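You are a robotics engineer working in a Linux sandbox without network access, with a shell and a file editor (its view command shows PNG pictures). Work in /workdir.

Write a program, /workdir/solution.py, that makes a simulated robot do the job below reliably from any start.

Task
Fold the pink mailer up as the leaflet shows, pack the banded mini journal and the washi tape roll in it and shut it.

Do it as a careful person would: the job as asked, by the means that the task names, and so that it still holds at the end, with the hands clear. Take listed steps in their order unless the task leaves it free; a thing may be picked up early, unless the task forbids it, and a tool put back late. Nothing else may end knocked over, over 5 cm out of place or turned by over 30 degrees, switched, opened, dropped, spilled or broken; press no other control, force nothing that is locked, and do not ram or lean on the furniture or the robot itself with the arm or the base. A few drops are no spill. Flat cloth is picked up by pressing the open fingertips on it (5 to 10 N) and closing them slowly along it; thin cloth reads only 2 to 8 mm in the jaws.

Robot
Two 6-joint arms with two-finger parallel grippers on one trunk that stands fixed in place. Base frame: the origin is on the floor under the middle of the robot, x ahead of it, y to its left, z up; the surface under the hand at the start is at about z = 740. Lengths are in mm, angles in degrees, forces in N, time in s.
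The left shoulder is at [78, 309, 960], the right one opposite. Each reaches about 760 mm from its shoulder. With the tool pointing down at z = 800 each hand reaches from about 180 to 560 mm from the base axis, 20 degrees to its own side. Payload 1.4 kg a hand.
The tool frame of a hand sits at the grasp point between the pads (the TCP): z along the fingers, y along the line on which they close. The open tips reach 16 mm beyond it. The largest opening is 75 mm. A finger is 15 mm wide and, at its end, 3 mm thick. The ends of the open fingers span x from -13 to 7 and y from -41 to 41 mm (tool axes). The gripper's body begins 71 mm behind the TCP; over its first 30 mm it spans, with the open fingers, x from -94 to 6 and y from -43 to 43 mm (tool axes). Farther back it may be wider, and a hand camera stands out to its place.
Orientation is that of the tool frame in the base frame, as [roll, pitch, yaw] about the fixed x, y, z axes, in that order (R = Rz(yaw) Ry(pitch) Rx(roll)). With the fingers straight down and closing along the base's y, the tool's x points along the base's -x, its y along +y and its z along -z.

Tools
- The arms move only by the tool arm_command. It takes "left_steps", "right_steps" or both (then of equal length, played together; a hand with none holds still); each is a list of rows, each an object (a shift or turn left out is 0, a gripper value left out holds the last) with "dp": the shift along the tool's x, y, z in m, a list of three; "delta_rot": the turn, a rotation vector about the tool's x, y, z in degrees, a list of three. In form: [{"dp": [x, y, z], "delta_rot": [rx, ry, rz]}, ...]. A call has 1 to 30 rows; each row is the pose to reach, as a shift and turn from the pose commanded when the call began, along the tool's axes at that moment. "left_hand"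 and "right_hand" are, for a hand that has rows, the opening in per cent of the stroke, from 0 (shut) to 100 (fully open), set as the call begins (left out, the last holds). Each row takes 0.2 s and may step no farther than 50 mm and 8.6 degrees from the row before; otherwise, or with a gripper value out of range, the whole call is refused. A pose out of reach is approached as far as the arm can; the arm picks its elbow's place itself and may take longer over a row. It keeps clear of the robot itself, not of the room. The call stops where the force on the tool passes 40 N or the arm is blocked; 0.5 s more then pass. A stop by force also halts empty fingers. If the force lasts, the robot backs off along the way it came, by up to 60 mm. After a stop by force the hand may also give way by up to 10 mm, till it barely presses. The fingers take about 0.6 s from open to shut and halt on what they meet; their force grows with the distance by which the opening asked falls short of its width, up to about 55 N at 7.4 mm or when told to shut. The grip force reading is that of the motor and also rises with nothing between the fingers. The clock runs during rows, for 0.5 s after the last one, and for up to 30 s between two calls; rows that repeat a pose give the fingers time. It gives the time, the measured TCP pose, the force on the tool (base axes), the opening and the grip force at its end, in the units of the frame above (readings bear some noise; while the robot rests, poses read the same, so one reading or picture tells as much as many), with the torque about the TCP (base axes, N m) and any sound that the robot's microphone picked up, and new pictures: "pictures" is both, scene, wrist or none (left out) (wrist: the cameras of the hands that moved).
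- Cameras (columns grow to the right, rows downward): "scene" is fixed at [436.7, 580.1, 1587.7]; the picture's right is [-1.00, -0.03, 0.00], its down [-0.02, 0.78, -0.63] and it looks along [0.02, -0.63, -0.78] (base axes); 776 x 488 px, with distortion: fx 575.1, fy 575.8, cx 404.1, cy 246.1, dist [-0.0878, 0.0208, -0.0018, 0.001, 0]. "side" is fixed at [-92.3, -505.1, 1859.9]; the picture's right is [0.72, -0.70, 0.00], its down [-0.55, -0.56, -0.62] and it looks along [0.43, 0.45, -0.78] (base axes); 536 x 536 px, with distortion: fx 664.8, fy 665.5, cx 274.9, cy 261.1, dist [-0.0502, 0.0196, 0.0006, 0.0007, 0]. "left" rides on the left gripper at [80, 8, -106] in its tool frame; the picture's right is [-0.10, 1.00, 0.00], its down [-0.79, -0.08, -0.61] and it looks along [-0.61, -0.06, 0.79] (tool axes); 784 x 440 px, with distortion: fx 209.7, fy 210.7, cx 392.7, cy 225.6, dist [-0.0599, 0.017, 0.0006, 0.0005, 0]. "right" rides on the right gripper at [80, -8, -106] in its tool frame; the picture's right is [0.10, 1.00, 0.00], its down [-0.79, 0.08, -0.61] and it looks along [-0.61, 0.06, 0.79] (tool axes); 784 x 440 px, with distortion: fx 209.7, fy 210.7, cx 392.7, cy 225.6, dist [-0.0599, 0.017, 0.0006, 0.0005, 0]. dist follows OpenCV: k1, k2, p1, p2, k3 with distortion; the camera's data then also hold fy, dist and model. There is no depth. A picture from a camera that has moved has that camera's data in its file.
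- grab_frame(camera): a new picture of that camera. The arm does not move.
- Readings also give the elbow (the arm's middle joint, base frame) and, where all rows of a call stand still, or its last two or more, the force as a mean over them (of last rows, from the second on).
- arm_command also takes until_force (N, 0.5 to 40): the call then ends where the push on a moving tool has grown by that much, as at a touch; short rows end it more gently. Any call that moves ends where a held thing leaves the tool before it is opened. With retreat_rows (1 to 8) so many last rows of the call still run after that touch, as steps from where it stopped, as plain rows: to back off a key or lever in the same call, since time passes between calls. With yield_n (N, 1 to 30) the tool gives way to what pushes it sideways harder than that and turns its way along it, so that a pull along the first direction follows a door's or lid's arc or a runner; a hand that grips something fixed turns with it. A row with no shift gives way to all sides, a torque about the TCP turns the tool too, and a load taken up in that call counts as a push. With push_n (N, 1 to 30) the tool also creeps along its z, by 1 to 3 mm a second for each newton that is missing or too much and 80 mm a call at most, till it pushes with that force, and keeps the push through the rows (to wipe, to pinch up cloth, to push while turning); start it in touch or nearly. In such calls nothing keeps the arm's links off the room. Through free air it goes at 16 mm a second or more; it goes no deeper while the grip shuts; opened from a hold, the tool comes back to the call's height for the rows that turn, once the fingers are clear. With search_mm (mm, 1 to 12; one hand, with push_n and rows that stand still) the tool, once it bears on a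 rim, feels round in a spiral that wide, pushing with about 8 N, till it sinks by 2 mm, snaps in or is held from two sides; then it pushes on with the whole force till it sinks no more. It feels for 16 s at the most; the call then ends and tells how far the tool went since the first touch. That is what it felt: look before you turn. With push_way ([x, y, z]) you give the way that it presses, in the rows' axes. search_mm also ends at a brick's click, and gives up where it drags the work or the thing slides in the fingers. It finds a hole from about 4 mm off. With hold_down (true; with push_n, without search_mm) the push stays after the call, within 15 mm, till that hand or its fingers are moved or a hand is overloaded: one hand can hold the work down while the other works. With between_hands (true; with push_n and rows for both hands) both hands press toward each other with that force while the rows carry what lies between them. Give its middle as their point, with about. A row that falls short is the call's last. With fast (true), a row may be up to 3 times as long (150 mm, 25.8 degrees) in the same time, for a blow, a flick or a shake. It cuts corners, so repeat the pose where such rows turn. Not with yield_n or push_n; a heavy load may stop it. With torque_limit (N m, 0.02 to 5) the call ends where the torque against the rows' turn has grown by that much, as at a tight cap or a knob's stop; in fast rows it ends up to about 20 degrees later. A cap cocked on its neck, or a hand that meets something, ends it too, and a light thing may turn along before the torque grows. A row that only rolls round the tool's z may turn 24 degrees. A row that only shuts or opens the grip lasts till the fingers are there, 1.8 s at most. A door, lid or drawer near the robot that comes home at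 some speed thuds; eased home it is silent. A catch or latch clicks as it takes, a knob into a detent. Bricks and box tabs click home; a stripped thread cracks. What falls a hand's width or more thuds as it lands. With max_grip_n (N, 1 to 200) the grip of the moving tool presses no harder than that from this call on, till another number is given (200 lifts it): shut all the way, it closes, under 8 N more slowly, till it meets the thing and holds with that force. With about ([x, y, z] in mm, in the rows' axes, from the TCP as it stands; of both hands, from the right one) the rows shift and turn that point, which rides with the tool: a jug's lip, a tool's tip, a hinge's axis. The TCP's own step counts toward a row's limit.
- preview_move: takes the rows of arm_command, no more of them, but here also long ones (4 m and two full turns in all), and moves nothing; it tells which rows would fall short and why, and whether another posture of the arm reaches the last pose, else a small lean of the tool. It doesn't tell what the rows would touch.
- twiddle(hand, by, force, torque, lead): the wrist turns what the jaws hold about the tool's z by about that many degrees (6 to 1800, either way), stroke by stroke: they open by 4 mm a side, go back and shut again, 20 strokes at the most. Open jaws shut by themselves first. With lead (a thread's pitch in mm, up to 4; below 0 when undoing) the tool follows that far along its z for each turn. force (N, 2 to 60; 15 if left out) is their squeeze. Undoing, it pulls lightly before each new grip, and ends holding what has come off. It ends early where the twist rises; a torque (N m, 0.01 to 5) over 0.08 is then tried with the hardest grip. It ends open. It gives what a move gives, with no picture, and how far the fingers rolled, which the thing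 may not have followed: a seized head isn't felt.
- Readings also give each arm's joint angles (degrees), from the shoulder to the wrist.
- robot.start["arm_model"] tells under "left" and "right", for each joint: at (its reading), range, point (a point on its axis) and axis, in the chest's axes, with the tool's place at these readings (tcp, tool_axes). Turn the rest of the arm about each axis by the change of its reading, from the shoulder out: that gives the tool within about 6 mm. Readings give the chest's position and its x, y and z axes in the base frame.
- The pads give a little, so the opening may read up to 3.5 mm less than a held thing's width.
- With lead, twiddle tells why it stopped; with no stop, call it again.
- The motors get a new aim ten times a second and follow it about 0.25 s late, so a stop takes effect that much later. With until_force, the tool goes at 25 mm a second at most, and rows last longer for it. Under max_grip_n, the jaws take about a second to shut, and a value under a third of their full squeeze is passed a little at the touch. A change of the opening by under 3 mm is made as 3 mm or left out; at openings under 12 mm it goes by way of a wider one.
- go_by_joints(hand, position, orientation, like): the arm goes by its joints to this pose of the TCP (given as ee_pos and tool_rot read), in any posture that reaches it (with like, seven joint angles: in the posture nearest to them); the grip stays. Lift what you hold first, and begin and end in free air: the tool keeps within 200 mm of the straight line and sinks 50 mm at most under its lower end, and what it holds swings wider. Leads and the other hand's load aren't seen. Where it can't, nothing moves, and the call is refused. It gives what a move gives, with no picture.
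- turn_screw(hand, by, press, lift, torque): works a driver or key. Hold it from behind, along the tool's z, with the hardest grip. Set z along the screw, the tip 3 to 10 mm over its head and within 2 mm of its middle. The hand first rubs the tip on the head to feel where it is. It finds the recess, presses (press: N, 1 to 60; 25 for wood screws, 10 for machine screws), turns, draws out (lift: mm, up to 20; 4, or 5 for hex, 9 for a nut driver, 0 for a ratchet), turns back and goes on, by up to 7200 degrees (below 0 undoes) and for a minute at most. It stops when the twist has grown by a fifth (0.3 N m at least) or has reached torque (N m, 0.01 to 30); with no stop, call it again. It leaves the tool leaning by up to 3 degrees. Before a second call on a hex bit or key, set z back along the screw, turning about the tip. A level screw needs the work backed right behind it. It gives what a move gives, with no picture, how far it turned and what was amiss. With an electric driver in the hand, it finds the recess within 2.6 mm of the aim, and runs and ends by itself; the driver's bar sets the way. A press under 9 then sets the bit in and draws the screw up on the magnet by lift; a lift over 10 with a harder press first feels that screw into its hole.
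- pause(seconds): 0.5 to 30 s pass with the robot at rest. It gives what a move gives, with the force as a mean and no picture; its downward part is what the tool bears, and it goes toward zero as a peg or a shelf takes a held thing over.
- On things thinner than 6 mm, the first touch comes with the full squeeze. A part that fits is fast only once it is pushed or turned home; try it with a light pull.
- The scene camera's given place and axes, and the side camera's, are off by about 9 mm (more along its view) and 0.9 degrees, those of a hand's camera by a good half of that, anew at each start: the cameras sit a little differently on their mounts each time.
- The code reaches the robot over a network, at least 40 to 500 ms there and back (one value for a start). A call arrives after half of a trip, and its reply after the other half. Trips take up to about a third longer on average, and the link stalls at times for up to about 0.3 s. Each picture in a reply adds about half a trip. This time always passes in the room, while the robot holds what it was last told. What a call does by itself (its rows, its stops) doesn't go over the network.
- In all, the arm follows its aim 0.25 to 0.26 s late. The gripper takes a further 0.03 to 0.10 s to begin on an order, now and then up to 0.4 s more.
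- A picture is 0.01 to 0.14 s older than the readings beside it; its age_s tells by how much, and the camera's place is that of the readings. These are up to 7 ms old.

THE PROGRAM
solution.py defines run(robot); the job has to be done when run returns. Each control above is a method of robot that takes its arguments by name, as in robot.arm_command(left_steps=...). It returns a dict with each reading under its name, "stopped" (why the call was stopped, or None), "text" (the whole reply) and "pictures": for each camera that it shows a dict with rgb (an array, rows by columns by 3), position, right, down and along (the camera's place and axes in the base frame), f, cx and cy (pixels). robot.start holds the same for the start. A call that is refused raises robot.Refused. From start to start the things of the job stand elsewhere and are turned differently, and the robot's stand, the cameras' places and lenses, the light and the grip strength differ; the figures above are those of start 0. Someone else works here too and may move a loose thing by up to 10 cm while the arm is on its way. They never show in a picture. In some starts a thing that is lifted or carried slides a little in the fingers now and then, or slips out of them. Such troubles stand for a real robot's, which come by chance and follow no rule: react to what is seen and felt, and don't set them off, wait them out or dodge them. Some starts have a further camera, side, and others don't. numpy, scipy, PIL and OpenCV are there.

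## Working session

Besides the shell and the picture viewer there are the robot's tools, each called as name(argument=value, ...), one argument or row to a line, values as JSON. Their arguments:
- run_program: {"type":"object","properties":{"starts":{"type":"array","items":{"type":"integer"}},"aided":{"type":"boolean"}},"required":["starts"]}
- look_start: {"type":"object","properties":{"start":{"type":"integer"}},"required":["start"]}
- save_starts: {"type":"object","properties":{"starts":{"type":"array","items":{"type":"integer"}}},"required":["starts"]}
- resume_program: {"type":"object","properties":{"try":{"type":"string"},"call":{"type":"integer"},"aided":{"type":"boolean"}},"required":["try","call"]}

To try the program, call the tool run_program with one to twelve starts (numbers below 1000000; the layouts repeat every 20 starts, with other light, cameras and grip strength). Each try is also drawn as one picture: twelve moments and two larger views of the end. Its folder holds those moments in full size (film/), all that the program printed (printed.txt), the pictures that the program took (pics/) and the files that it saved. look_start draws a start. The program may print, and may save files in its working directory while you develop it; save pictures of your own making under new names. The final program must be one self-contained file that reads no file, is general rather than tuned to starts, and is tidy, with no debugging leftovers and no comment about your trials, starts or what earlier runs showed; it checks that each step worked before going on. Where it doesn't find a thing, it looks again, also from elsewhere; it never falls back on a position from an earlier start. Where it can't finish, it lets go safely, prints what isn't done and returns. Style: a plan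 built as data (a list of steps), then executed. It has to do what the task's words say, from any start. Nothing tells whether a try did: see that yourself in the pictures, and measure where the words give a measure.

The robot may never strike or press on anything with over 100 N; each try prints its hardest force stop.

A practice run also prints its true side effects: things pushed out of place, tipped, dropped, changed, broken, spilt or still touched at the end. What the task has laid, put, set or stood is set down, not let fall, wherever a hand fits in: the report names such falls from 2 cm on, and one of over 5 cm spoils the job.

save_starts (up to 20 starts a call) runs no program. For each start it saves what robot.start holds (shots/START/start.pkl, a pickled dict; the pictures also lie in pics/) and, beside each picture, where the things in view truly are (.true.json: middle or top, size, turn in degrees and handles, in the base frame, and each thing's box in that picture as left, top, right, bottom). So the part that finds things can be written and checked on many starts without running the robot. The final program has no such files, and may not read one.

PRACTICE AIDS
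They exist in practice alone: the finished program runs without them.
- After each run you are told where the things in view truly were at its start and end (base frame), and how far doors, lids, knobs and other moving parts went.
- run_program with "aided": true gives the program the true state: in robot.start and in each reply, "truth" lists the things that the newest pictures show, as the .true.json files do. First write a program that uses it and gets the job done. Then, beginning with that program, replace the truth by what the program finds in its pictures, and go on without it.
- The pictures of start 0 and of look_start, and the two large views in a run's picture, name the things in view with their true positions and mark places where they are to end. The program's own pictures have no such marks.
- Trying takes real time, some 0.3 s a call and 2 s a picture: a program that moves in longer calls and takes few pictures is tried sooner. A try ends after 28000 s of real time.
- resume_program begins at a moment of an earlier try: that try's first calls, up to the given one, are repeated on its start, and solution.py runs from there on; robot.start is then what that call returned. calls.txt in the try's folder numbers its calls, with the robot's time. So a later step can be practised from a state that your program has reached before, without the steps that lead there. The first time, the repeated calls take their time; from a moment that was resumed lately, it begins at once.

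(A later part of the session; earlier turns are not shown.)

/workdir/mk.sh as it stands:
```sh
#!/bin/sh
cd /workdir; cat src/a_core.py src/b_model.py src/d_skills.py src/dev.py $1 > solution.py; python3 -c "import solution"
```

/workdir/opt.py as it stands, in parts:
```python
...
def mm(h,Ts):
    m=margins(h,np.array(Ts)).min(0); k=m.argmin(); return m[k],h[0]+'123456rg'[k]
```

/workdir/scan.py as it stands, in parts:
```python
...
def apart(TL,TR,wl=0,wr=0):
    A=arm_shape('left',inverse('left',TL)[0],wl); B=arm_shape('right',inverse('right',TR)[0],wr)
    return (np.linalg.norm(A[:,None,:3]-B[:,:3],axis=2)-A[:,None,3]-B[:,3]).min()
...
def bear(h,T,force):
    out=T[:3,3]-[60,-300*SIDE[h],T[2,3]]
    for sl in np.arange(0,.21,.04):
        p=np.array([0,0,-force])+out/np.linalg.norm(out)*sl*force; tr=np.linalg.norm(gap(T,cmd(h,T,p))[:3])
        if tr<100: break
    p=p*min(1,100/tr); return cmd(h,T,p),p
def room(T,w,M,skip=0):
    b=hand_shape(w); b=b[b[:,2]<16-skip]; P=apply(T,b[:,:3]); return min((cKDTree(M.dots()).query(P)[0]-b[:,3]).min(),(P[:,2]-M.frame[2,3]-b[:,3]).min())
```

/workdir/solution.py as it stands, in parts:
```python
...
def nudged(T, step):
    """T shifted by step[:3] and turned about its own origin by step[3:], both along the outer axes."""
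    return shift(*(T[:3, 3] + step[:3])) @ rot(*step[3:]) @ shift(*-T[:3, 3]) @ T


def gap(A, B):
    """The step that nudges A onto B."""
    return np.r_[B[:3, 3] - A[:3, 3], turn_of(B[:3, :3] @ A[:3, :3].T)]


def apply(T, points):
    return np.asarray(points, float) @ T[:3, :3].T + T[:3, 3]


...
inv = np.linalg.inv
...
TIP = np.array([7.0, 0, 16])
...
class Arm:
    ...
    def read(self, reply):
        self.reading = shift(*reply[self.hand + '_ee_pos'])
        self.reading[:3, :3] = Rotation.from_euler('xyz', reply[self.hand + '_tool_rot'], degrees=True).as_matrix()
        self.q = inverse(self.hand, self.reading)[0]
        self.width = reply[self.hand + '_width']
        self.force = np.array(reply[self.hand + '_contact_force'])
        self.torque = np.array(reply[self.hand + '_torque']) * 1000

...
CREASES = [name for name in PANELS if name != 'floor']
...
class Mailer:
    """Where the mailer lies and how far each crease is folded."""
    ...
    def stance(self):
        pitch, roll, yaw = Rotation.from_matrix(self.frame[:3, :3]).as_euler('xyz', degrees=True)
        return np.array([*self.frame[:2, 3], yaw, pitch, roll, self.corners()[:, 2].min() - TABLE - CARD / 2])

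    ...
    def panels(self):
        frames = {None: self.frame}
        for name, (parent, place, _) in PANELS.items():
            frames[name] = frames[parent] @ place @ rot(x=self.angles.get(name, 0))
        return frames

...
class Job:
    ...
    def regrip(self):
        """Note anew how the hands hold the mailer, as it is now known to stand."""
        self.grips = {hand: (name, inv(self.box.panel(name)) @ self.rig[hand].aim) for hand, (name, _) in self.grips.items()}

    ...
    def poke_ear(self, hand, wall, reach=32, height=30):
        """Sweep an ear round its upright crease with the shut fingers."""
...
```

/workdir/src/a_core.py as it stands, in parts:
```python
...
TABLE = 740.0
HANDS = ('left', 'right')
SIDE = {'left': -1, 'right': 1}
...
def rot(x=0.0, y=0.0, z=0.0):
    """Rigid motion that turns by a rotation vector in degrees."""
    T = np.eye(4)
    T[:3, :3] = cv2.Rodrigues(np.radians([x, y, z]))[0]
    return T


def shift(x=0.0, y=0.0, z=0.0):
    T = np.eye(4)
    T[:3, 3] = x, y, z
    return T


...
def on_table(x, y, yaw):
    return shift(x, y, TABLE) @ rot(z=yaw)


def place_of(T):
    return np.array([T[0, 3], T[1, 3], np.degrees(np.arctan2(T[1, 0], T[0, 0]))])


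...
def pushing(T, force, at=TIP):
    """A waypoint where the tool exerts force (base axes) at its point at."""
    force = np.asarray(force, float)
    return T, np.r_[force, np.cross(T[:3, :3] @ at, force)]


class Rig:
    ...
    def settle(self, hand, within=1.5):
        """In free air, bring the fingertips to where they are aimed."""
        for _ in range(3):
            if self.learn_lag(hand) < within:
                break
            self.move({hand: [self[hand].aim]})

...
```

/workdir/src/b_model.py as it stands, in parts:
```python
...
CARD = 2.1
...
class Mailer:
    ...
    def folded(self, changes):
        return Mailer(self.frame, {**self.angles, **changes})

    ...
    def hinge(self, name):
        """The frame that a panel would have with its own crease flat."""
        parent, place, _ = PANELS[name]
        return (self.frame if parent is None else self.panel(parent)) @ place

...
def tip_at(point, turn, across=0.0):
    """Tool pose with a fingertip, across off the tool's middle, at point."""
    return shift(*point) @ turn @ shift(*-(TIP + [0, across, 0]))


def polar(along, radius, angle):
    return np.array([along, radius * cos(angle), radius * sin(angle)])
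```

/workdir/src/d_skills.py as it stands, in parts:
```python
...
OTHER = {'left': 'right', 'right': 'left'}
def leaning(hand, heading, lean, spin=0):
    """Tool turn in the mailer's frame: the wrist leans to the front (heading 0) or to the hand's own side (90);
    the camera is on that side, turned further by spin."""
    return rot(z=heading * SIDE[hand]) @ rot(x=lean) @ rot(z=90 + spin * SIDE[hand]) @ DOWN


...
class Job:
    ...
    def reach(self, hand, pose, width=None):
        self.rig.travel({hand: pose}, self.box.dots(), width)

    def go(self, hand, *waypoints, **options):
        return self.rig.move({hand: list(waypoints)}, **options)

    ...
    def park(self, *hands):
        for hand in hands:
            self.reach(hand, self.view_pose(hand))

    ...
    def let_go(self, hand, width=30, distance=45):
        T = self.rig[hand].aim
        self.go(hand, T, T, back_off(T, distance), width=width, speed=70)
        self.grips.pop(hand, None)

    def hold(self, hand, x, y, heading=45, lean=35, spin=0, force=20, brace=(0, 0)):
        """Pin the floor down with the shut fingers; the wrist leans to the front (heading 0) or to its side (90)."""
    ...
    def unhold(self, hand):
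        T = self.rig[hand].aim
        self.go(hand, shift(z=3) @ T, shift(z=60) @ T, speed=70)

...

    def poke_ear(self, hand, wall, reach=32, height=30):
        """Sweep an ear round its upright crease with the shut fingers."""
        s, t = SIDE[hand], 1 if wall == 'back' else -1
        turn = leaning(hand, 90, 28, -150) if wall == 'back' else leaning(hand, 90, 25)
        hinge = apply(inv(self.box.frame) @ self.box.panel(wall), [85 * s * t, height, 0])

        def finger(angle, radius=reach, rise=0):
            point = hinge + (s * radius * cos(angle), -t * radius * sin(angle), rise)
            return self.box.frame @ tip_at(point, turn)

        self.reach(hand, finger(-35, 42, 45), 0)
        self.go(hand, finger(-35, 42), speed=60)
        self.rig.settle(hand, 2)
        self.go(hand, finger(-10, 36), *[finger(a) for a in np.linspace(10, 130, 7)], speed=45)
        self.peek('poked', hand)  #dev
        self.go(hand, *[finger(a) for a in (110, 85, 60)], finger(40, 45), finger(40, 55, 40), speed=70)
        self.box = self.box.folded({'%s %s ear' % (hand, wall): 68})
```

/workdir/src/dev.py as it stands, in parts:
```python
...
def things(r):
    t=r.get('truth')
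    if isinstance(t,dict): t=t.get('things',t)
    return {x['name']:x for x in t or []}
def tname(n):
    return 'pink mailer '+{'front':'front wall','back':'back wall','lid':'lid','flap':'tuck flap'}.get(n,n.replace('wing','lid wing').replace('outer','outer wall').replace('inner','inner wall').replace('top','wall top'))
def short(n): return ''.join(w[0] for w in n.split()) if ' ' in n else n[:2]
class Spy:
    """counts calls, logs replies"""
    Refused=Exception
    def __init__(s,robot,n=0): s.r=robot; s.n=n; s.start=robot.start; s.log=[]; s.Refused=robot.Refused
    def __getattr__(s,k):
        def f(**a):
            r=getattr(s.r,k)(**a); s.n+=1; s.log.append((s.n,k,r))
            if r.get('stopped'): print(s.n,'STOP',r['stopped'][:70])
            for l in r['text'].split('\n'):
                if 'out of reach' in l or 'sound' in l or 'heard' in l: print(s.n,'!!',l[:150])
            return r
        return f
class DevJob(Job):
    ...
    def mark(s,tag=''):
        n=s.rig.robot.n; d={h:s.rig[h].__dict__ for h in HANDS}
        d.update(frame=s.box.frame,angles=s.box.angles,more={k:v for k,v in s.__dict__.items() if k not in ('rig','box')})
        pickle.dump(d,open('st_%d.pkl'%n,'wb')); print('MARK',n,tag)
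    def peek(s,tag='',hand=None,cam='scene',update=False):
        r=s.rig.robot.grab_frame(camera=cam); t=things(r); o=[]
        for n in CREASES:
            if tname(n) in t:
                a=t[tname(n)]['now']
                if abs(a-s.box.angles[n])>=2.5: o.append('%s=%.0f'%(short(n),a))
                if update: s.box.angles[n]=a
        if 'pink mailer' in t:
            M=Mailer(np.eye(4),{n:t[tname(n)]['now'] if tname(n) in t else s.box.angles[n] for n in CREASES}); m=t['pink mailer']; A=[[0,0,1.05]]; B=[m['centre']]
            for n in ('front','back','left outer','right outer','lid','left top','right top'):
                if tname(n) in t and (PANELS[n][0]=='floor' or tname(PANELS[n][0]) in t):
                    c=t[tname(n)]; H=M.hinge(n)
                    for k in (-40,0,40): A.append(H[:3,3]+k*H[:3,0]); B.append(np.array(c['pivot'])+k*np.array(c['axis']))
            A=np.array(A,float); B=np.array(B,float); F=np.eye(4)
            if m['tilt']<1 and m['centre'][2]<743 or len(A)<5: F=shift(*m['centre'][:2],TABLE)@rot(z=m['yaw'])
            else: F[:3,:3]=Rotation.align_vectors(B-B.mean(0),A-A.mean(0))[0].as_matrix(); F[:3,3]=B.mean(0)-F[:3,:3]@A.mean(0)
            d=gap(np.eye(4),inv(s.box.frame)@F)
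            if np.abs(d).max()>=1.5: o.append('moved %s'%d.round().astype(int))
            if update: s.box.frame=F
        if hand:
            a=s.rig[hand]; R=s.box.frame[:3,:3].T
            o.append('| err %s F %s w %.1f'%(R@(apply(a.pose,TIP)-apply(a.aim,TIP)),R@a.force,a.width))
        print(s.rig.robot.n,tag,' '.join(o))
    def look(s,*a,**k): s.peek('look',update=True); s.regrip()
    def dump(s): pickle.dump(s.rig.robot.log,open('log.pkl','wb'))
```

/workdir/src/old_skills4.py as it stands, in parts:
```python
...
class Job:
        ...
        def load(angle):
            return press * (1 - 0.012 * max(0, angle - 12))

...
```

```bash
cd /workdir; ls runs | tail -5; ls runs/049_start0 runs/049_start0/film runs/049_start0/pics | head -80; cat runs/049_start0/printed.txt; cat scan.py; cat opt.py; cat mont.py
```

```text
045_start0
046_start0
047_start0
048_start0
049_start0
runs/049_start0:
calls.txt
film
film.png
log.pkl
pics
printed.txt
solution.py
st_48.pkl
st_56.pkl
st_58.pkl
st_64.pkl

runs/049_start0/film:
00_0s.png
01_13s.png
02_27s.png
03_44s.png
04_58s.png
05_70s.png
06_107s.png
07_118s.png
08_126s.png
09_165s.png
10_169s.png
11_172s.png

runs/049_start0/pics:
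060_scene.json
060_scene.png
062_scene.json
062_scene.png
069_scene.json
069_scene.png
071_scene.json
071_scene.png
073_scene.json
073_scene.png
076_scene.json
076_scene.png
078_scene.json
078_scene.png
080_scene.json
080_scene.png
48 look moved [ 1 -9 -1  2  4 -2]
MARK 48 
54 in | err [-2.2 -0.9  5.4] F [ 0.5 -0.8  2.7] w 55.1
56 bitten | err [-2.7 -0.6  1.4] F [-0.2  1.  -0.9] w 2.0
MARK 56 
58 twisted fr=134 moved [-1 -3 -7 -4  0  2] | err [-1.4  2.2 -1.2] F [-0.2 -2.7 -0.5] w 2.0
MARK 58 
60 held fr=134 moved [-1 -3 -6 -4  0  2] | err [-1.9  2.6 -0.9] F [-0.2 -0.9 -0.5] w 2.0
62 eased fr=84 moved [-1  4  3 -2  0  0] | err [-5.5  2.2  7.4] F [0.5 1.2 2.7] w 2.0
64 look fr=80 moved [-1  4  2 -2  0  0]
MARK 64 
import numpy as np
exec(open('src/a_core.py').read()); exec(open('src/b_model.py').read())
np.set_printoptions(precision=1, suppress=True, linewidth=200)
BALLS=hand_shape(40)[-25:]
def margins(h,T):
    q,spare=inverse(h,T); P=np.einsum('...ij,kj->...ki',T[...,:3,:3],BALLS[:,:3])+T[...,None,:3,3]
    return np.concatenate([np.minimum(q-JOINT_LOW,JOINT_HIGH-q),spare[...,None]/2,(off_beam(P)-BALLS[:,3]).min(-1)[...,None]/3],-1)
def best(F,variants):
    b=(-999,'')
    for h,Ts in variants:
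        m=margins(h,F@np.array(Ts)).min(0); k=m.argmin()
        if m[k]>b[0]: b=(m[k],('123456rg' if h=='left' else 'ABCDEFRG')[k])
    return b
def scan(name,jobs,xs=(260,290,320,350,380,410),ys=(100,160,220),yaws=(-135,-120,-105,-90,-75,-60,-45)):
    print(name,'x=',xs)
    for yaw in yaws:
        row=[]
        for y in ys:
            o=[]
            for x in xs:
                b=min(best(on_table(x,y,yaw),v) for v in jobs)
                o.append('%3d%s'%(max(-99,b[0]),b[1]) if b[0]>-10 else '   '+b[1])
            row.append('y%d'%y+''.join(o))
        print('  %4d'%yaw,' |'.join(row))
M0=Mailer(np.eye(4))
import pickle,itertools
_st=pickle.load(open('shots/0/start.pkl','rb')); ARM={h:Arm(h,_st) for h in HANDS}
def cmd(h,T,F=(0,0,0),at=TIP): return ARM[h].order(*pushing(T,F,at))
def apart(TL,TR,wl=0,wr=0):
    A=arm_shape('left',inverse('left',TL)[0],wl); B=arm_shape('right',inverse('right',TR)[0],wr)
    return (np.linalg.norm(A[:,None,:3]-B[:,:3],axis=2)-A[:,None,3]-B[:,3]).min()
def holder(h,X,Y,heading,lean,spin=0): return tip_at((X,Y,CARD),rot(z=heading*SIDE[h])@rot(x=lean)@rot(z=90+spin*SIDE[h])@DOWN)
def bear(h,T,force):
    out=T[:3,3]-[60,-300*SIDE[h],T[2,3]]
    for sl in np.arange(0,.21,.04):
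        p=np.array([0,0,-force])+out/np.linalg.norm(out)*sl*force; tr=np.linalg.norm(gap(T,cmd(h,T,p))[:3])
        if tr<100: break
    p=p*min(1,100/tr); return cmd(h,T,p),p
def room(T,w,M,skip=0):
    b=hand_shape(w); b=b[b[:,2]<16-skip]; P=apply(T,b[:,:3]); return min((cKDTree(M.dots()).query(P)[0]-b[:,3]).min(),(P[:,2]-M.frame[2,3]-b[:,3]).min())
from scan import *
def cem(f,lo,hi,n=60,it=40,seed=0):
    r=np.random.default_rng(seed); lo=np.array(lo,float); hi=np.array(hi,float); m=(lo+hi)/2; s=(hi-lo)/3; bx,bv=None,-1e9
    for i in range(it):
        X=np.clip(m+s*r.standard_normal((n,len(m))),lo,hi)
        if bx is not None: X[0]=bx
        v=np.array([f(x) for x in X]); o=np.argsort(-v)[:n//6]
        if v[o[0]]>=bv: bx,bv=X[o[0]].copy(),v[o[0]]
        s=0.7*s+0.3*np.sqrt(((X[o]-m)**2).mean(0)); m=X[o].mean(0)
    return bx,bv
HS=hand_shape(40)
def low(Ts,skip=0):
    b=HS[HS[:,2]<16-skip]; Ts=np.array(Ts); return ((Ts[:,2,:3]@b[:,:3].T)+Ts[:,2,3:4]-b[:,3]).min()-TABLE
def mm(h,Ts):
    m=margins(h,np.array(Ts)).min(0); k=m.argmin(); return m[k],h[0]+'123456rg'[k]
import sys,cv2,numpy as np,glob
out=sys.argv[1]; cols=int(sys.argv[2]); W=int(sys.argv[3]); fs=sys.argv[4:]
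ims=[]
for f in fs:
    crop=None
    if '@' in f: f,c=f.split('@'); crop=list(map(int,c.split(',')))
    im=cv2.imread(f)
    if crop: im=im[crop[1]:crop[3],crop[0]:crop[2]]
    im=cv2.resize(im,(W,int(im.shape[0]*W/im.shape[1])),interpolation=cv2.INTER_AREA if W<im.shape[1] else cv2.INTER_CUBIC)
    cv2.putText(im,f.split('/')[-1][:-4],(4,14),0,0.5,(0,255,255),1); ims.append(im)
rows=[]
for i in range(0,len(ims),cols):
    g=ims[i:i+cols]; H=max(x.shape[0] for x in g)
    r=np.hstack([np.pad(x,((0,H-x.shape[0]),(0,0),(0,0))) for x in g]); rows.append(np.pad(r,((0,0),(0,cols*W-r.shape[1]),(0,0))))
cv2.imwrite(out,np.vstack(rows))
```

```bash
cd /workdir; python3 mont.py v/m.png 2 640 runs/049_start0/pics/080_scene.png@250,60,650,380 runs/049_start0/film/11_172s.png; ls v | head -30; cat runs/049_start0/calls.txt | tail -5
```

```text
all0.png
all1.png
all2.png
all3.png
blank.png
blank_raw.png
lay.png
leaf.png
m.png
m2.png
60 165.6 s grab_frame
61 168.7 s arm_command
62 169.0 s grab_frame
63 171.5 s arm_command
64 171.9 s grab_frame
```

View /workdir/v/m.png

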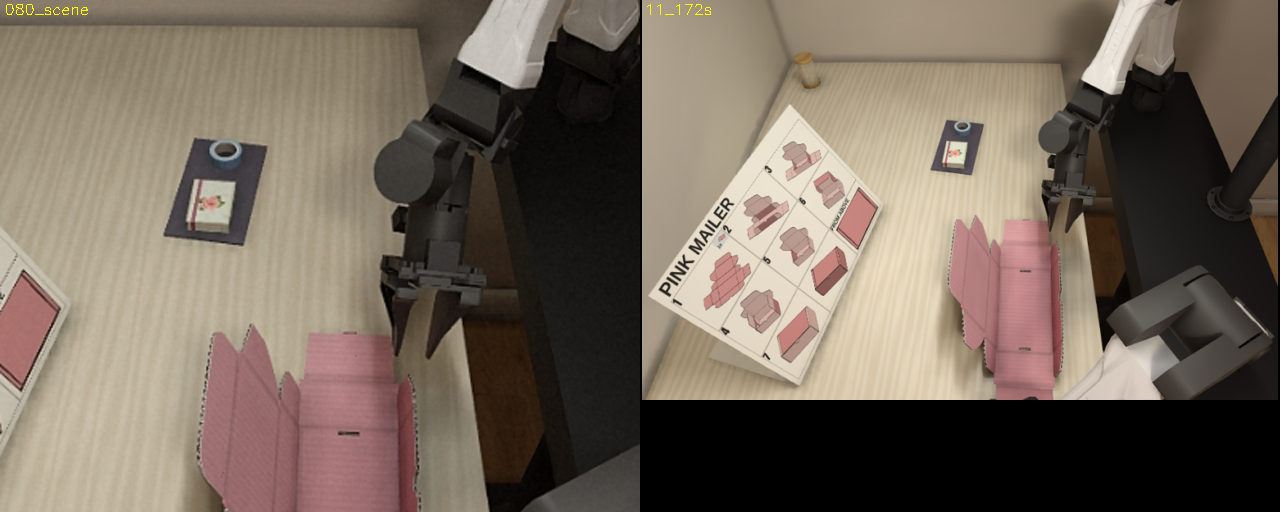

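```bash
cd /workdir; python3 -c "
import pickle
L=pickle.load(open('runs/049_start0/log.pkl','rb'))
n,k,r=L[-1]
t=r['truth']
t=t.get('things',t) if isinstance(t,dict) else t
for x in t: print({k:v for k,v in x.items() if k not in ('box',)})
" | cut -c1-330
```

```text
{'name': 'pink mailer', 'centre': [354.0, 171.0, 743.0], 'size': [176.0, 103.0, 3.0], 'yaw': -93.0, 'tilt': 1, 'foot_top_z': [740.0, 746.0]}
{'name': 'banded mini journal', 'centre': [508.0, -229.0, 752.0], 'size': [53.0, 74.0, 16.0], 'yaw': -5.0, 'tilt': 0, 'foot_top_z': [744.0, 760.0]}
{'name': 'pink mailer inside', 'top': [358.0, 171.0, 744.0], 'size': [132.0, 76.0], 'yaw': -93.0}
{'name': 'washi tape roll', 'centre': [495.0, -323.0, 752.0], 'size': [42.0, 42.0, 16.0], 'yaw': 171.0, 'tilt': 0, 'foot_top_z': [744.0, 760.0]}
{'name': 'pink mailer left inner wall', 'centre': [363.0, 342.0, 764.0], 'handles': [[364.0, 356.0, 780.0]], 'moves': 'turns', 'axis': [1.0, -0.05, -0.03], 'pivot': [361.0, 324.0, 743.0], 'now': 48.9, 'shut_open': [90.0, 0.0]}
{'name': 'pink mailer left wall top', 'centre': [361.0, 321.0, 743.0], 'moves': 'turns', 'axis': [1.0, -0.05, -0.03], 'pivot': [361.0, 317.0, 743.0], 'now': 0.7, 'shut_open': [90.0, 0.0]}
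{'name': 'pink mailer right front ear', 'centre': [293.0, 66.0, 771.0], 'handles': [[293.0, 49.0, 768.0]], 'moves': 'turns', 'axis': [-0.16, 0.01, 0.99], 'pivot': [294.0, 89.0, 774.0], 'now': 0.3, 'shut_open': [90.0, 0.0]}
{'name': 'pink mailer left outer wall', 'centre': [360.0, 288.0, 743.0], 'moves': 'turns', 'axis': [1.0, -0.05, -0.03], 'pivot': [358.0, 259.0, 743.0], 'now': -0.2, 'shut_open': [90.0, 0.0]}
{'name': 'pink mailer left front ear', 'centre': [303.0, 281.0, 772.0], 'handles': [[305.0, 298.0, 768.0]], 'moves': 'turns', 'axis': [0.16, -0.01, -0.99], 'pivot': [302.0, 258.0, 774.0], 'now': 0.0, 'shut_open': [90.0, 0.0]}
{'name': 'pink mailer right wall top', 'centre': [347.0, 21.0, 743.0], 'moves': 'turns', 'axis': [-1.0, 0.05, 0.03], 'pivot': [347.0, 25.0, 743.0], 'now': 0.8, 'shut_open': [90.0, 0.0]}
{'name': 'pink mailer right inner wall', 'centre': [345.0, -10.0, 744.0], 'handles': [[344.0, -31.0, 744.0]], 'moves': 'turns', 'axis': [-1.0, 0.05, 0.03], 'pivot': [347.0, 18.0, 743.0], 'now': 0.7, 'shut_open': [90.0, 0.0]}
{'name': 'pink mailer right outer wall', 'centre': [348.0, 54.0, 743.0], 'moves': 'turns', 'axis': [-1.0, 0.05, 0.03], 'pivot': [350.0, 83.0, 743.0], 'now': 0.1, 'shut_open': [90.0, 0.0]}
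{'name': 'pink mailer left back ear', 'centre': [421.0, 275.0, 767.0], 'handles': [[420.0, 292.0, 764.0]], 'moves': 'turns', 'axis': [0.38, -0.02, 0.93], 'pivot': [421.0, 253.0, 769.0], 'now': -0.2, 'shut_open': [90.0, 0.0]}
{'name': 'pink mailer right back ear', 'centre': [411.0, 61.0, 767.0], 'handles': [[409.0, 44.0, 763.0]], 'moves': 'turns', 'axis': [-0.38, 0.02, -0.93], 'pivot': [413.0, 83.0, 769.0], 'now': -0.7, 'shut_open': [90.0, 0.0]}
{'name': 'pink mailer left lid wing', 'centre': [451.0, 264.0, 842.0], 'handles': [[456.0, 284.0, 851.0]], 'moves': 'turns', 'axis': [0.39, -0.02, 0.92], 'pivot': [450.0, 243.0, 840.0], 'now': 0.0, 'shut_open': [90.0, 0.0]}
{'name': 'pink mailer front wall', 'centre': [298.0, 174.0, 773.0], 'moves': 'turns', 'axis': [0.05, 1.0, 0.0], 'pivot': [303.0, 173.0, 744.0], 'now': 79.5, 'shut_open': [90.0, 0.0]}
```

```bash
cd /workdir; python3 - <<'E'
s=open('src/dev.py').read()
a=s.index("    def peek(s,"); b=s.index("    def look(s,")
new='''    def peek(s,tag='',hand=None,cam='scene',update=False):
        t={}
        for c in cam.split(): t.update(things(s.rig.robot.grab_frame(camera=c)))
        M,known=true_box(t,s.box); o=['%s%s%.0f'%(short(n),'=' if n in known else '~',M.angles[n]) for n in CREASES if abs(M.angles[n]-s.box.angles[n])>=2.5]
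        d=gap(np.eye(4),inv(s.box.frame)@M.frame); s.seen=M; s.truth=t
        if np.abs(d).max()>=1.5: o.append('moved %s'%d.round().astype(int))
        if update: s.box=M
        for h in (hand or '').split():
            a=s.rig[h]; R=s.box.frame[:3,:3].T
            o.append('| err %s F %s w %.1f'%(R@(apply(a.pose,TIP)-apply(a.aim,TIP)),R@a.force,a.width))
        print(s.rig.robot.n,tag,' '.join(o))
    def show(s): print('   ',s.box.stance().round().astype(int),' '.join('%s=%.0f'%(short(n),a) for n,a in s.box.angles.items() if abs(a)>2))
'''
s=s[:a]+new+s[b:]
s=s.replace("class Spy:",'''def true_box(t,box):
    from scipy.optimize import least_squares
    known=[n for n in CREASES if tname(n) in t]; ang={n:t[tname(n)]['now'] if n in known else box.angles[n] for n in CREASES}
    free=[n for n in CREASES if n not in known]
    def make(x): return Mailer(nudged(box.frame,x[:6]),{**ang,**{n:ang[n]+v for n,v in zip(free,x[6:])}})
    def res(x):
        M=make(x); P=M.panels(); r=[0.02*x]
        if 'pink mailer' in t: r.append(apply(M.frame,[0,0,1.5])-t['pink mailer']['centre'])
        for n in known:
            c=t[tname(n)]; H=P[n]; p=np.array(c['pivot'])-H[:3,3]-1.5*M.frame[:3,2]; ax=np.array(c['axis'])
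            r+=[(p@H[:3,1:3])*0.7,60*np.cross(ax,H[:3,0])]
        return np.concatenate(r)
    return make(least_squares(res,np.zeros(6+len(free)),diff_step=None,x_scale=1).x),known
class Spy:''')
s=s.replace("def look(s,*a,**k): s.peek('look',update=True); s.regrip()","def look(s,*a,cam='scene',**k): s.peek('look',cam=cam,update=True); s.regrip()")
s=s.replace("if k not in ('rig','box')","if k not in ('rig','box','seen','truth')")
open('src/dev.py','w').write(s)
E
cat > e18.py <<'E'
def run(robot):
    j=DevJob(robot,('049_start0',64)); r=j.rig
    j.look(); j.show()
    j.poke_ear('right','front'); j.look(); j.mark()
    j.poke_ear('right','back'); j.look(); j.mark(); j.show()
E
./mk.sh e18.py; python3 - <<'E'
import pickle
from solution import *
L=pickle.load(open('runs/049_start0/log.pkl','rb')); d=pickle.load(open('runs/049_start0/st_64.pkl','rb'))
import time; t0=time.time()
M,k=true_box(things(L[-1][2]),Mailer(d['frame'],d['angles'])); print(M.stance(),{short(n):round(a) for n,a in M.angles.items()},time.time()-t0)
E
```

```text
[354.1 171.  -92.8  -1.6   0.   -0.9] {'fr': 80, 'ba': 69, 'li': 49, 'fl': 0, 'lfe': 0, 'lbe': 0, 'lw': 0, 'lo': 0, 'lt': 1, 'rfe': 0, 'rbe': -1, 'rw': 0, 'ro': 0, 'rt': 1, 'ri': 1} 0.13637495040893555
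```

```bash
cd /workdir; sed -i "s/if ' ' in n else n\[:2\]/if ' ' in n else n/" src/dev.py; ./mk.sh e18.py
```

```text
(no output)
```

resume_program(
  try="049_start0",
  call=64,
  aided=true,
)

```text
start 0: the program ran to its end; ended at 203 s after 15 calls; force stops 0; side effects: mailer left inner is still touched; picture: runs/050_start0/film.png
truly, at the start (base frame, mm): pink mailer middle [390.0, 70.0, 741.0], turned -108.0 degrees; banded mini journal middle [508.0, -229.0, 752.0], turned -5.0 degrees; pink mailer inside top [394.0, 69.0, 743.0], turned -108.0 degrees; washi tape roll middle [495.0, -323.0, 752.0], turned 171.0 degrees; order board middle [503.0, -269.0, 742.0], turned -9.0 degrees; pink mailer right inner wall middle [333.0, -102.0, 741.0], turned to -0.0 degrees (shut 90.0, open 0.0); pink mailer right wall top middle [343.0, -72.0, 741.0], turned to -0.0 degrees (shut 90.0, open 0.0); pink mailer right back ear middle [431.0, -57.0, 741.0], turned to 0.0 degrees (shut 90.0, open 0.0); pink mailer right outer wall middle [353.0, -42.0, 741.0], turned to -0.0 degrees (shut 90.0, open 0.0); pink mailer right lid wing middle [511.0, -73.0, 741.0], turned to 0.0 degrees (shut 90.0, open 0.0); pink mailer right front ear middle [281.0, -7.0, 741.0], turned to -0.0 degrees (shut 90.0, open 0.0); pink mailer left front ear middle [349.0, 197.0, 741.0], turned to -0.0 degrees (shut 90.0, open 0.0); pink mailer back wall middle [467.0, 45.0, 741.0], turned to -0.0 degrees (shut 90.0, open 0.0); pink mailer left inner wall middle [447.0, 242.0, 741.0], turned to -0.0 degrees (shut 90.0, open 0.0); pink mailer lid middle [542.0, 20.0, 741.0], turned to -0.0 degrees (shut 90.0, open 0.0); pink mailer left wall top middle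 [437.0, 212.0, 741.0], turned to -0.0 degrees (shut 90.0, open 0.0)
truly, at the end (base frame, mm): pink mailer middle [355.0, 176.0, 742.0], turned -93.0 degrees; banded mini journal middle [508.0, -229.0, 752.0], turned -5.0 degrees; pink mailer inside top [359.0, 176.0, 743.0], turned -93.0 degrees; washi tape roll middle [495.0, -323.0, 752.0], turned 171.0 degrees; pink mailer left inner wall middle [365.0, 347.0, 763.0], turned to 49.8 degrees (shut 90.0, open 0.0); pink mailer right back ear middle [398.0, 67.0, 770.0], turned to 21.9 degrees (shut 90.0, open 0.0); pink mailer left wall top middle [363.0, 325.0, 742.0], turned to -0.0 degrees (shut 90.0, open 0.0); pink mailer right lid wing middle [424.0, 74.0, 847.0], turned to -0.5 degrees (shut 90.0, open 0.0); pink mailer left outer wall middle [362.0, 293.0, 742.0], turned to -0.1 degrees (shut 90.0, open 0.0); pink mailer right wall top middle [347.0, 26.0, 742.0], turned to 0.8 degrees (shut 90.0, open 0.0); pink mailer right outer wall middle [348.0, 58.0, 742.0], turned to 0.0 degrees (shut 90.0, open 0.0); pink mailer left front ear middle [304.0, 286.0, 769.0], turned to 0.0 degrees (shut 90.0, open 0.0); pink mailer right inner wall middle [345.0, -5.0, 742.0], turned to 0.6 degrees (shut 90.0, open 0.0); pink mailer left back ear middle [418.0, 280.0, 768.0], turned to -0.2 degrees (shut 90.0, open 0.0); pink mailer right front ear middle [293.0, 72.0, 769.0], turned to 0.6 degrees (shut 90.0, open 0.0); pink mailer left lid wing middle [435.0, 269.0, 847.0], turned to -0.0 degrees (shut 90.0, open 0.0)
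truly, parts that move: pink mailer right inner wall turns from 90 (shut) to 0 (open) degrees: -0 at the start, -0 to 0.8 on the way, 0.6 at the end; pink mailer right wall top turns from 90 (shut) to 0 (open) degrees: -0 at the start, -0 to 1 on the way, 0.8 at the end; pink mailer right back ear turns from 90 (shut) to 0 (open) degrees: 0 at the start, -0.8 to 35.9 on the way, 21.9 at the end; pink mailer right outer wall turns from 90 (shut) to 0 (open) degrees: -0 at the start, -0.3 to 2.2 on the way, 0 at the end; pink mailer right lid wing turns from 90 (shut) to 0 (open) degrees: 0 at the start, -1.3 to 0 on the way, -0.5 at the end; pink mailer right front ear turns from 90 (shut) to 0 (open) degrees: -0 at the start, -0.1 to 9.1 on the way, 0.6 at the end; pink mailer left front ear turns from 90 (shut) to 0 (open) degrees: -0 at the start, -0 to -0 on the way, 0 at the end; pink mailer back wall turns from 90 (shut) to 0 (open) degrees: -0 at the start, -0 to 76.8 on the way, 76.7 at the end
65 look back~69
    [354 171 -93  -2   0  -1] front=80 back=69 li=49
70 poked front=100 moved [-5 12 -1  2  0  1] | err [ 9.9 -8.5 -4.4] F [ 2.5 -1.3  1.2] w 0.0
72 look rfe=1 moved [-5 12 -1  2  0  2]
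MARK 72 
77 poked back=77 lo=3 rbe=36 moved [-2 -4  9  0 -5 -1] | err [15.9 10.3 -7.5] F [ 3.5 -0.3  0.6] w 0.0
79 look back~78 rbe=22 moved [ -1 -11   0   0   0  -2]
MARK 79 
    [355 176 -93   0   0   0] front=80 back=78 li=50 rbe=22
```

```bash
cd /workdir; python3 - <<'E'
s=open('src/d_skills.py').read()
a=s.index("    def poke_ear(")
s=s[:a]+'''    def poke_ear(self, hand, wall, radius=34, height=16, goal=135):
        """Sweep an ear round its upright crease with the shut fingers."""
        s, t, name = SIDE[hand], 1 if wall == 'back' else -1, '%s %s ear' % (hand, wall)
        turn = self.box.frame @ (leaning(hand, 90, 42, -90) if wall == 'back' else leaning(hand, 80, 42))
        C = self.box.hinge(name)

        def finger(angle, radius=radius, force=0, rise=0):
            point = apply(C, polar(-s * t * height, radius, angle) - polar(0, 5, angle + 90))
            point[2] = max(point[2], TABLE + 14) + rise
            return pushing(tip_at(point, shift(*-turn[:3, 3]) @ turn), C[:3, :3] @ polar(0, force, angle + 90))

        self.reach(hand, finger(-22, 40, rise=50)[0], 0)
        self.go(hand, finger(-22, 40), speed=60)
        self.rig.settle(hand, 2)
        self.go(hand, finger(0, 38, 1), *[finger(a, force=3) for a in np.linspace(15, 60, 4)], speed=40)
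        self.peek('half', hand)  #dev
        self.go(hand, *[finger(a, force=3) for a in np.linspace(75, goal, 5)], speed=40)
        self.peek('poked', hand)  #dev
        self.go(hand, *[finger(a) for a in (110, 85, 60)], finger(40, 45), finger(40, 55, rise=40), speed=70)
        self.box = self.box.folded({name: 68})
'''
open('src/d_skills.py','w').write(s)
E
cat > s13.py <<'E'
from opt import *
exec(open('src/d_skills.py').read())
ang={'front':80,'back':72,'left inner':50}
def path(M,hand,wall,turn,radius=34,height=16):
    s,t,name=SIDE[hand],1 if wall=='back' else -1,'%s %s ear'%(hand,wall); C=M.hinge(name); R=M.frame@turn; R[:3,3]=0; o=[]
    for a in (-22,0,45,90,135):
        p=apply(C,polar(-s*t*height,radius,a)-polar(0,5,a+90)); p[2]=max(p[2],754); o.append((tip_at(p,R),M.folded({name:max(a,0)+12*(a>=0)})))
    return o
for hand in HANDS:
  for wall,opts in (('back',[(90,42,-90),(90,30,-90),(100,42,-90),(90,42,-70)]),('front',[(80,42,0),(80,35,0),(90,42,0),(80,42,-30),(90,42,-90)])):
    for op in opts:
        o=[]
        for pos in ((350,150,-93),(350,225,-93),(380,225,-93)):
            M=Mailer(on_table(*pos)).folded(ang); P=path(M,hand,wall,leaning(hand,*op)); m,k=mm(hand,[p[0] for p in P]); o.append('%4.0f %s'%(m,k))
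        oh=OTHER[hand]; H=M.frame@tip_at((SIDE[oh]*30,-5,CARD),leaning(oh,80,35)); Hc=bear(oh,H,12)[0]
        ap=min(apart(*((T,Hc) if hand=='left' else (Hc,T))) for T,_ in P)
        print(hand,wall,op,o,'room',np.array([room(T,0,m,12) for T,m in P]),'apart %.0f'%ap,'holder',mm(oh,[H]),'%.0f'%room(H,0,M,12))
E
python3 s13.py
```

```text
left back (90, 42, -90) ['  34 l4', '  21 l4', '  14 l4'] room [  9.2   7.8  16.1  -5.1 -11.3] apart 89 holder (np.float64(24.379111699319168), 'rr') 14
left back (90, 30, -90) ['  40 l4', '  31 l4', '  25 l4'] room [ -1.9   5.1  -1.8  -9.5 -12.3] apart 88 holder (np.float64(24.379111699319168), 'rr') 14
left back (100, 42, -90) ['  22 l4', '  10 l4', '  -1 l4'] room [ 11.6  10.3   9.9 -12.3 -11.5] apart 89 holder (np.float64(24.379111699319168), 'rr') 14
left back (90, 42, -70) ['  35 l4', '  22 l4', '  16 l4'] room [  7.3   5.9   3.4  -7.  -10.8] apart 88 holder (np.float64(24.379111699319168), 'rr') 14
left front (80, 42, 0) ['  19 l6', '  -2 l6', '   1 l6'] room [3.5 1.7 0.6 3.  8.9] apart 49 holder (np.float64(24.379111699319168), 'rr') 14
left front (80, 35, 0) ['  25 lg', '   5 l6', '   9 l6'] room [ 1.3 -0.6  0.5  0.7  7.1] apart 37 holder (np.float64(24.379111699319168), 'rr') 14
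left front (90, 42, 0) ['   7 l6', ' -12 l6', '  -9 l6'] room [3.6 1.7 1.5 3.2 7.9] apart 48 holder (np.float64(24.379111699319168), 'rr') 14
left front (80, 42, -30) ['  16 lg', '  28 lg', '  32 l6'] room [-2.1 -0.5 -1.4  9.  14.4] apart 62 holder (np.float64(24.379111699319168), 'rr') 14
left front (90, 42, -90) ['  11 lg', '  15 lg', '  23 lg'] room [-1.4  0.2  8.1  4.4 -4.9] apart 76 holder (np.float64(24.379111699319168), 'rr') 14
right back (90, 42, -90) ['  36 rg', '  36 rg', '  28 rr'] room [  9.2   7.8  16.4  -5.1 -12.2] apart 72 holder (np.float64(32.5754380756088), 'l6') 11
right back (90, 30, -90) ['  36 rg', '  25 rr', '  13 rr'] room [ -1.9   5.1  -1.8 -10.1 -13.4] apart 68 holder (np.float64(32.5754380756088), 'l6') 11
right back (100, 42, -90) ['  41 rg', '  26 rr', '  12 rr'] room [ 11.6  10.3   9.9 -12.3 -11.5] apart 72 holder (np.float64(32.5754380756088), 'l6') 11
right back (90, 42, -70) ['  37 rg', '  37 rg', '  25 rr'] room [  7.3   5.9   3.4  -8.  -11.2] apart 71 holder (np.float64(32.5754380756088), 'l6') 11
right front (80, 42, 0) ['  19 rg', '  19 rg', '  29 rg'] room [3.5 0.9 0.6 3.  8.7] apart 23 holder (np.float64(32.5754380756088), 'l6') 11
right front (80, 35, 0) ['  19 rg', '  19 rg', '  29 rg'] room [ 1.3 -1.1 -0.2 -0.3  7.1] apart 11 holder (np.float64(32.5754380756088), 'l6') 11
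right front (90, 42, 0) ['  22 rg', '  22 rg', '  32 rg'] room [3.6 1.2 0.8 3.2 7.8] apart 22 holder (np.float64(32.5754380756088), 'l6') 11
right front (80, 42, -30) ['   8 rg', '   8 rg', '  18 rg'] room [-2.1 -0.7 -1.4  9.  14.2] apart 35 holder (np.float64(32.5754380756088), 'l6') 11
right front (90, 42, -90) ['   3 rg', '   3 rg', '  13 rg'] room [-1.9  0.2  8.1  4.4 -4.9] apart 62 holder (np.float64(32.5754380756088), 'l6') 11
```

```bash
cd /workdir; cat > s13.py <<'E'
from opt import *
exec(open('src/d_skills.py').read())
A=(-22,0,30,60,90,115,135)
def path(M,hand,wall,op,radius=34,height=16):
    s,t,name=SIDE[hand],1 if wall=='back' else -1,'%s %s ear'%(hand,wall); C=M.hinge(name); o=[]
    for a in A:
        R=M.frame@leaning(hand,*[np.interp(a,[20,115],[u,v]) for u,v in zip(*op)]); R[:3,3]=0
        p=apply(C,polar(-s*t*height,radius,a)-polar(0,5,a+90)); p[2]=max(p[2],754); o.append((tip_at(p,R),M.folded({name:max(a,0)+15*(a>=0)})))
    return o
for hand in HANDS:
  for wall,opts in (('back',[((90,42,-90),(80,42,-20)),((95,42,-85),(70,42,-10)),((95,42,-85),(60,42,0))]),('front',[((70,42,0),(80,42,-30)),((65,42,5),(80,42,-40)),((70,48,0),(90,42,-60))])):
    for op in opts:
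        o=[]
        for pos in ((350,150,-93),(350,225,-93),(380,225,-93)):
            M=Mailer(on_table(*pos)).folded({'front':80,'back':72,'left inner':50}); P=path(M,hand,wall,op); m,k=mm(hand,[p[0] for p in P]); o.append('%4.0f %s'%(m,k))
        oh=OTHER[hand]; H=M.frame@tip_at((SIDE[oh]*30,-5,CARD),leaning(oh,80,35)); Hc=bear(oh,H,12)[0]
        ap=min(apart(*((T,Hc) if hand=='left' else (Hc,T))) for T,_ in P)
        P2=path(M.folded({'back':87}),hand,wall,op)
        print(hand,wall,op,o,'room',np.array([room(T,0,m,12) for T,m in P]).round(),np.array([room(T,0,m,12) for T,m in P2]).round() if wall=='back' else '','apart %.0f'%ap)
E
python3 s13.py
```

```text
left back ((90, 42, -90), (80, 42, -20)) ['  34 l4', '  21 l4', '  14 l4'] room [ 9. 10. 16. -7. -7.  6. -1.] [ 16.  15.  18.  -5. -11. -12. -12.] apart 68
left back ((95, 42, -85), (70, 42, -10)) ['  28 l4', '  16 l4', '   7 l4'] room [10. 11. 10. -6.  0.  9. 10.] [ 17.  16.  18. -10.  -9. -12. -11.] apart 61
left back ((95, 42, -85), (60, 42, 0)) ['  28 l4', '  16 l4', '   7 l4'] room [10. 11. 10. -6.  8. 10.  8.] [17. 16. 17. -7. -7.  2. -4.] apart 53
left front ((70, 42, 0), (80, 42, -30)) ['  21 lg', '   9 l6', '  13 l6'] room [ 3.  2.  1.  3. 10. 18. 16.]  apart 62
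left front ((65, 42, 5), (80, 42, -40)) ['  18 lg', '   9 l6', '  14 l6'] room [ 5.  3.  2.  4. 12. 18. 16.]  apart 73
left front ((70, 48, 0), (90, 42, -60)) ['  19 lg', '   1 l6', '   6 l6'] room [ 6.  3.  2.  5. 15.  2.  7.]  apart 74
right back ((90, 42, -90), (80, 42, -20)) ['  38 rg', '  38 rg', '  28 rr'] room [ 9. 10. 16. -7. -6.  6. -1.] [ 16.  15.  19.  -5. -11. -12. -13.] apart 54
right back ((95, 42, -85), (70, 42, -10)) ['  38 rg', '  33 rr', '  20 rr'] room [10. 11. 10. -5.  0.  9. 10.] [ 17.  16.  18. -10.  -9. -12. -11.] apart 49
right back ((95, 42, -85), (60, 42, 0)) ['  35 rg', '  33 rr', '  20 rr'] room [10. 11. 10. -7.  8. 10. 12.] [17. 16. 17. -7. -7.  2. -4.] apart 41
right front ((70, 42, 0), (80, 42, -30)) ['  12 rg', '  12 rg', '  22 rg'] room [ 3.  2.  1.  3. 10. 18. 15.]  apart 35
right front ((65, 42, 5), (80, 42, -40)) ['  10 rg', '  10 rg', '  20 rg'] room [ 5.  2.  1.  3. 12. 18. 16.]  apart 41
right front ((70, 48, 0), (90, 42, -60)) ['  12 rg', '  12 rg', '  21 rg'] room [ 6.  2.  2.  5. 15.  2.  7.]  apart 48
```

```bash
cd /workdir; cat > s14.py <<'E'
exec(open('s13.py').read().split('for hand in HANDS')[0])
Ms=[Mailer(on_table(*pos)).folded({'front':80,'back':b,'left inner':50}) for pos,b in (((350,150,-93),72),((365,225,-93),87))]
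def f(x,wall,v=0):
    op=(x[:3],x[3:]); o=[]
    for hand in HANDS:
        for M in Ms:
            P=path(M,hand,wall,op); o.append(mm(hand,[p[0] for p in P])[0]/2)
            if hand=='right':
                R=np.array([room(T,0,m,14) for T,m in P]); o.append(R.min())
                if v: print(R.round())
    if v: print(np.array(o))
    return min(o)
x,v=cem(lambda x:f(x,'back'),[60,20,-130,0,20,-90],[120,55,-40,100,55,30],n=30,it=14); print(x,v); f(x,'back',1)
for x in ([95,42,-85,45,48,-35],[90,42,-90,40,45,-40],[90,42,-90,30,45,-30]): print(x); f(np.array(x),'back',1)
E
time python3 s14.py
```

```text
[  89.9   38.6 -104.2   57.4   51.4  -88.4] 9.560014222737202
[10. 11. 17. 20. 23. 22. 14.]
[16. 16. 19. 21. 22. 20. 10.]
[13.2 10.4 11.   9.6 12.6  9.7]
[95, 42, -85, 45, 48, -35]
[10. 11. 16.  5. -5.  6.  0.]
[17. 16. 19.  8. -7. -8. -9.]
[11.8  6.2  9.3 -4.6 10.9 -8.5]
[90, 42, -90, 40, 45, -40]
[ 9. 10. 16. 13. -6.  3. -2.]
[16. 15. 18. 13. -3. -6. -7.]
[10.8  9.   8.6 -6.3 10.2 -7.1]
[90, 42, -90, 30, 45, -30]
[ 9. 10. 16. 11.  1. 14.  8.]
[16. 15. 18. 12. -6. -3. -6.]
[ 9.7  9.   7.8  0.8  9.3 -6.4]
real	0m8.140s
user	0m8.252s
sys	0m0.043s
```

```bash
cd /workdir; python3 - <<'E'
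s=open('src/d_skills.py').read()
s=s.replace("""        turn = self.box.frame @ (leaning(hand, 90, 42, -90) if wall == 'back' else leaning(hand, 80, 42))
""","""        turns = {'back': ((90, 57), (40, 50), (-100, -88)), 'front': ((70, 80), (42, 42), (0, -30))}[wall]
""")
s=s.replace("""            return pushing(tip_at(point, shift(*-turn[:3, 3]) @ turn), C""","""            turn = rot(z=place_of(self.box.frame)[2]) @ leaning(hand, *[np.interp(angle, [20, 115], pair) for pair in turns])
            return pushing(tip_at(point, turn), C""")
open('src/d_skills.py','w').write(s)
E
cat > e18.py <<'E'
def run(robot):
    j=DevJob(robot,('049_start0',64)); r=j.rig
    j.let_go('left'); j.look(); j.show()
    j.hold('left',-30,-5,80,35,force=12); j.look(); j.mark()
    j.poke_ear('right','front'); j.look()
    j.poke_ear('right','back'); j.look(); j.mark(); j.show()
    j.unhold('left'); j.park('left','right'); j.look()
    j.hold('right',30,-5,80,35,force=12); j.look(); j.mark()
    j.poke_ear('left','front'); j.look()
    j.poke_ear('left','back'); j.look(); j.mark(); j.show()
E
./mk.sh e18.py
```

```text
(no output)
```

resume_program(
  try="049_start0",
  call=64,
  aided=true,
)

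```text
start 0: the program ran to its end; ended at 278 s after 54 calls; force stops 0; side effects: mailer is still touched; picture: runs/051_start0/film.png
truly, at the start (base frame, mm): pink mailer middle [390.0, 70.0, 741.0], turned -108.0 degrees; banded mini journal middle [508.0, -229.0, 752.0], turned -5.0 degrees; pink mailer inside top [394.0, 69.0, 743.0], turned -108.0 degrees; washi tape roll middle [495.0, -323.0, 752.0], turned 171.0 degrees; order board middle [503.0, -269.0, 742.0], turned -9.0 degrees; pink mailer right inner wall middle [333.0, -102.0, 741.0], turned to -0.0 degrees (shut 90.0, open 0.0); pink mailer right wall top middle [343.0, -72.0, 741.0], turned to -0.0 degrees (shut 90.0, open 0.0); pink mailer right back ear middle [431.0, -57.0, 741.0], turned to 0.0 degrees (shut 90.0, open 0.0); pink mailer right outer wall middle [353.0, -42.0, 741.0], turned to -0.0 degrees (shut 90.0, open 0.0); pink mailer right lid wing middle [511.0, -73.0, 741.0], turned to 0.0 degrees (shut 90.0, open 0.0); pink mailer right front ear middle [281.0, -7.0, 741.0], turned to -0.0 degrees (shut 90.0, open 0.0); pink mailer left front ear middle [349.0, 197.0, 741.0], turned to -0.0 degrees (shut 90.0, open 0.0); pink mailer back wall middle [467.0, 45.0, 741.0], turned to -0.0 degrees (shut 90.0, open 0.0); pink mailer left inner wall middle [447.0, 242.0, 741.0], turned to -0.0 degrees (shut 90.0, open 0.0); pink mailer lid middle [542.0, 20.0, 741.0], turned to -0.0 degrees (shut 90.0, open 0.0); pink mailer left wall top middle [437.0, 212.0, 741.0], turned to -0.0 degrees (shut 90.0, open 0.0)
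truly, at the end (base frame, mm): pink mailer middle [359.0, 166.0, 741.0], turned -95.0 degrees; banded mini journal middle [508.0, -229.0, 752.0], turned -5.0 degrees; pink mailer inside top [363.0, 166.0, 743.0], turned -95.0 degrees; washi tape roll middle [495.0, -323.0, 752.0], turned 171.0 degrees; pink mailer left lid wing middle [441.0, 257.0, 847.0], turned to -1.4 degrees (shut 90.0, open 0.0); pink mailer left back ear middle [419.0, 268.0, 770.0], turned to 14.6 degrees (shut 90.0, open 0.0); pink mailer right back ear middle [387.0, 70.0, 773.0], turned to 69.0 degrees (shut 90.0, open 0.0); pink mailer back wall middle [416.0, 161.0, 770.0], turned to 79.0 degrees (shut 90.0, open 0.0); pink mailer front wall middle [284.0, 173.0, 757.0], turned to 33.6 degrees (shut 90.0, open 0.0); pink mailer left inner wall middle [374.0, 337.0, 763.0], turned to 49.0 degrees (shut 90.0, open 0.0); pink mailer right outer wall middle [348.0, 49.0, 741.0], turned to 0.0 degrees (shut 90.0, open 0.0); pink mailer left outer wall middle [369.0, 283.0, 742.0], turned to 0.1 degrees (shut 90.0, open 0.0); pink mailer left wall top middle [372.0, 316.0, 742.0], turned to 0.7 degrees (shut 90.0, open 0.0); pink mailer right front ear middle [282.0, 69.0, 767.0], turned to 32.2 degrees (shut 90.0, open 0.0); pink mailer right wall top middle [345.0, 17.0, 742.0], turned to 0.7 degrees (shut 90.0, open 0.0); pink mailer lid middle [432.0, 160.0, 847.0], turned to -1.1 degrees (shut 90.0, open 0.0)
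truly, parts that move: pink mailer right inner wall turns from 90 (shut) to 0 (open) degrees: -0 at the start, -0 to 0.7 on the way, 0.6 at the end; pink mailer right wall top turns from 90 (shut) to 0 (open) degrees: -0 at the start, -0 to 0.8 on the way, 0.7 at the end; pink mailer right back ear turns from 90 (shut) to 0 (open) degrees: 0 at the start, -0.7 to 133.1 on the way, 69 at the end; pink mailer right outer wall turns from 90 (shut) to 0 (open) degrees: -0 at the start, -0 to 0.3 on the way, 0 at the end; pink mailer right lid wing turns from 90 (shut) to 0 (open) degrees: 0 at the start, -1.1 to 0 on the way, -1.1 at the end; pink mailer right front ear turns from 90 (shut) to 0 (open) degrees: -0 at the start, -0 to 83.8 on the way, 32.2 at the end; pink mailer left front ear turns from 90 (shut) to 0 (open) degrees: -0 at the start, -3.3 to -0 on the way, -1.4 at the end; pink mailer back wall turns from 90 (shut) to 0 (open) degrees: -0 at the start, -0 to 91.8 on the way, 79 at the end
66 look back~70 moved [ 0  0 -2  1  0  0]
    [354 171 -93   0   0  -1] front=79 back=70 li=49
71 hold | err [-1.6 -1.2 -2.4] F [-0.7 -1.  12.6] w 0.0
72 look 
MARK 72 
77 half front=71 rfe=43 | err [-17.7  14.2  16.2] F [-1.3  1.9 -1. ] w 0.0
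79 poked front=71 rfe=43 | err [ -8.5 -11.8   3. ] F [ 1.3 -0.2  2.5] w 0.0
81 look front=71 rfe=32
85 half rbe=56 | err [-1.4 -5.1 -4.1] F [-0.9  3.4 -1.1] w 0.0
87 poked back=57 rbe=133 | err [0.8 9.  3.2] F [ 2.6 -2.   1.8] w 0.0
89 look back=60
MARK 89 
    [354 171 -93   0   0  -1] front=71 back=60 li=49 rfe=32 rbe=69
93 look 
97 hold lt~6 | err [ 0.2 -2.2 -1.5] F [-1.7  2.  13.2] w 0.0
98 look lt~6
MARK 98 
105 half front=34 lt=1 moved [ 4  7  0  0  0 -3] | err [ 7.6 13.8  6.5] F [-1.8  2.  -0.3] w 0.0
107 poked front=34 lt=1 moved [ 4  7  0  0  0 -3] | err [  9.7 -15.9   1.1] F [-1.2  0.7  1.2] w 0.0
109 look front=34 lfe=-1 lt=1 moved [ 4  7  0  0  0 -3]
114 half back=92 lbe=18 | err [2.5 5.  1.3] F [-3.7  7.8 -2.1] w 0.0
116 poked back=92 lbe=33 lw=-3 | err [-22.8  20.4  -0.2] F [-10.6   3.8  -1.7] w 0.0
118 look back=79 lbe=15 moved [ 0 -2  0  0  0  1]
MARK 118 
    [359 166 -95   0   0  -1] front=34 back=79 lbe=15 li=49 rfe=32 rbe=69
```

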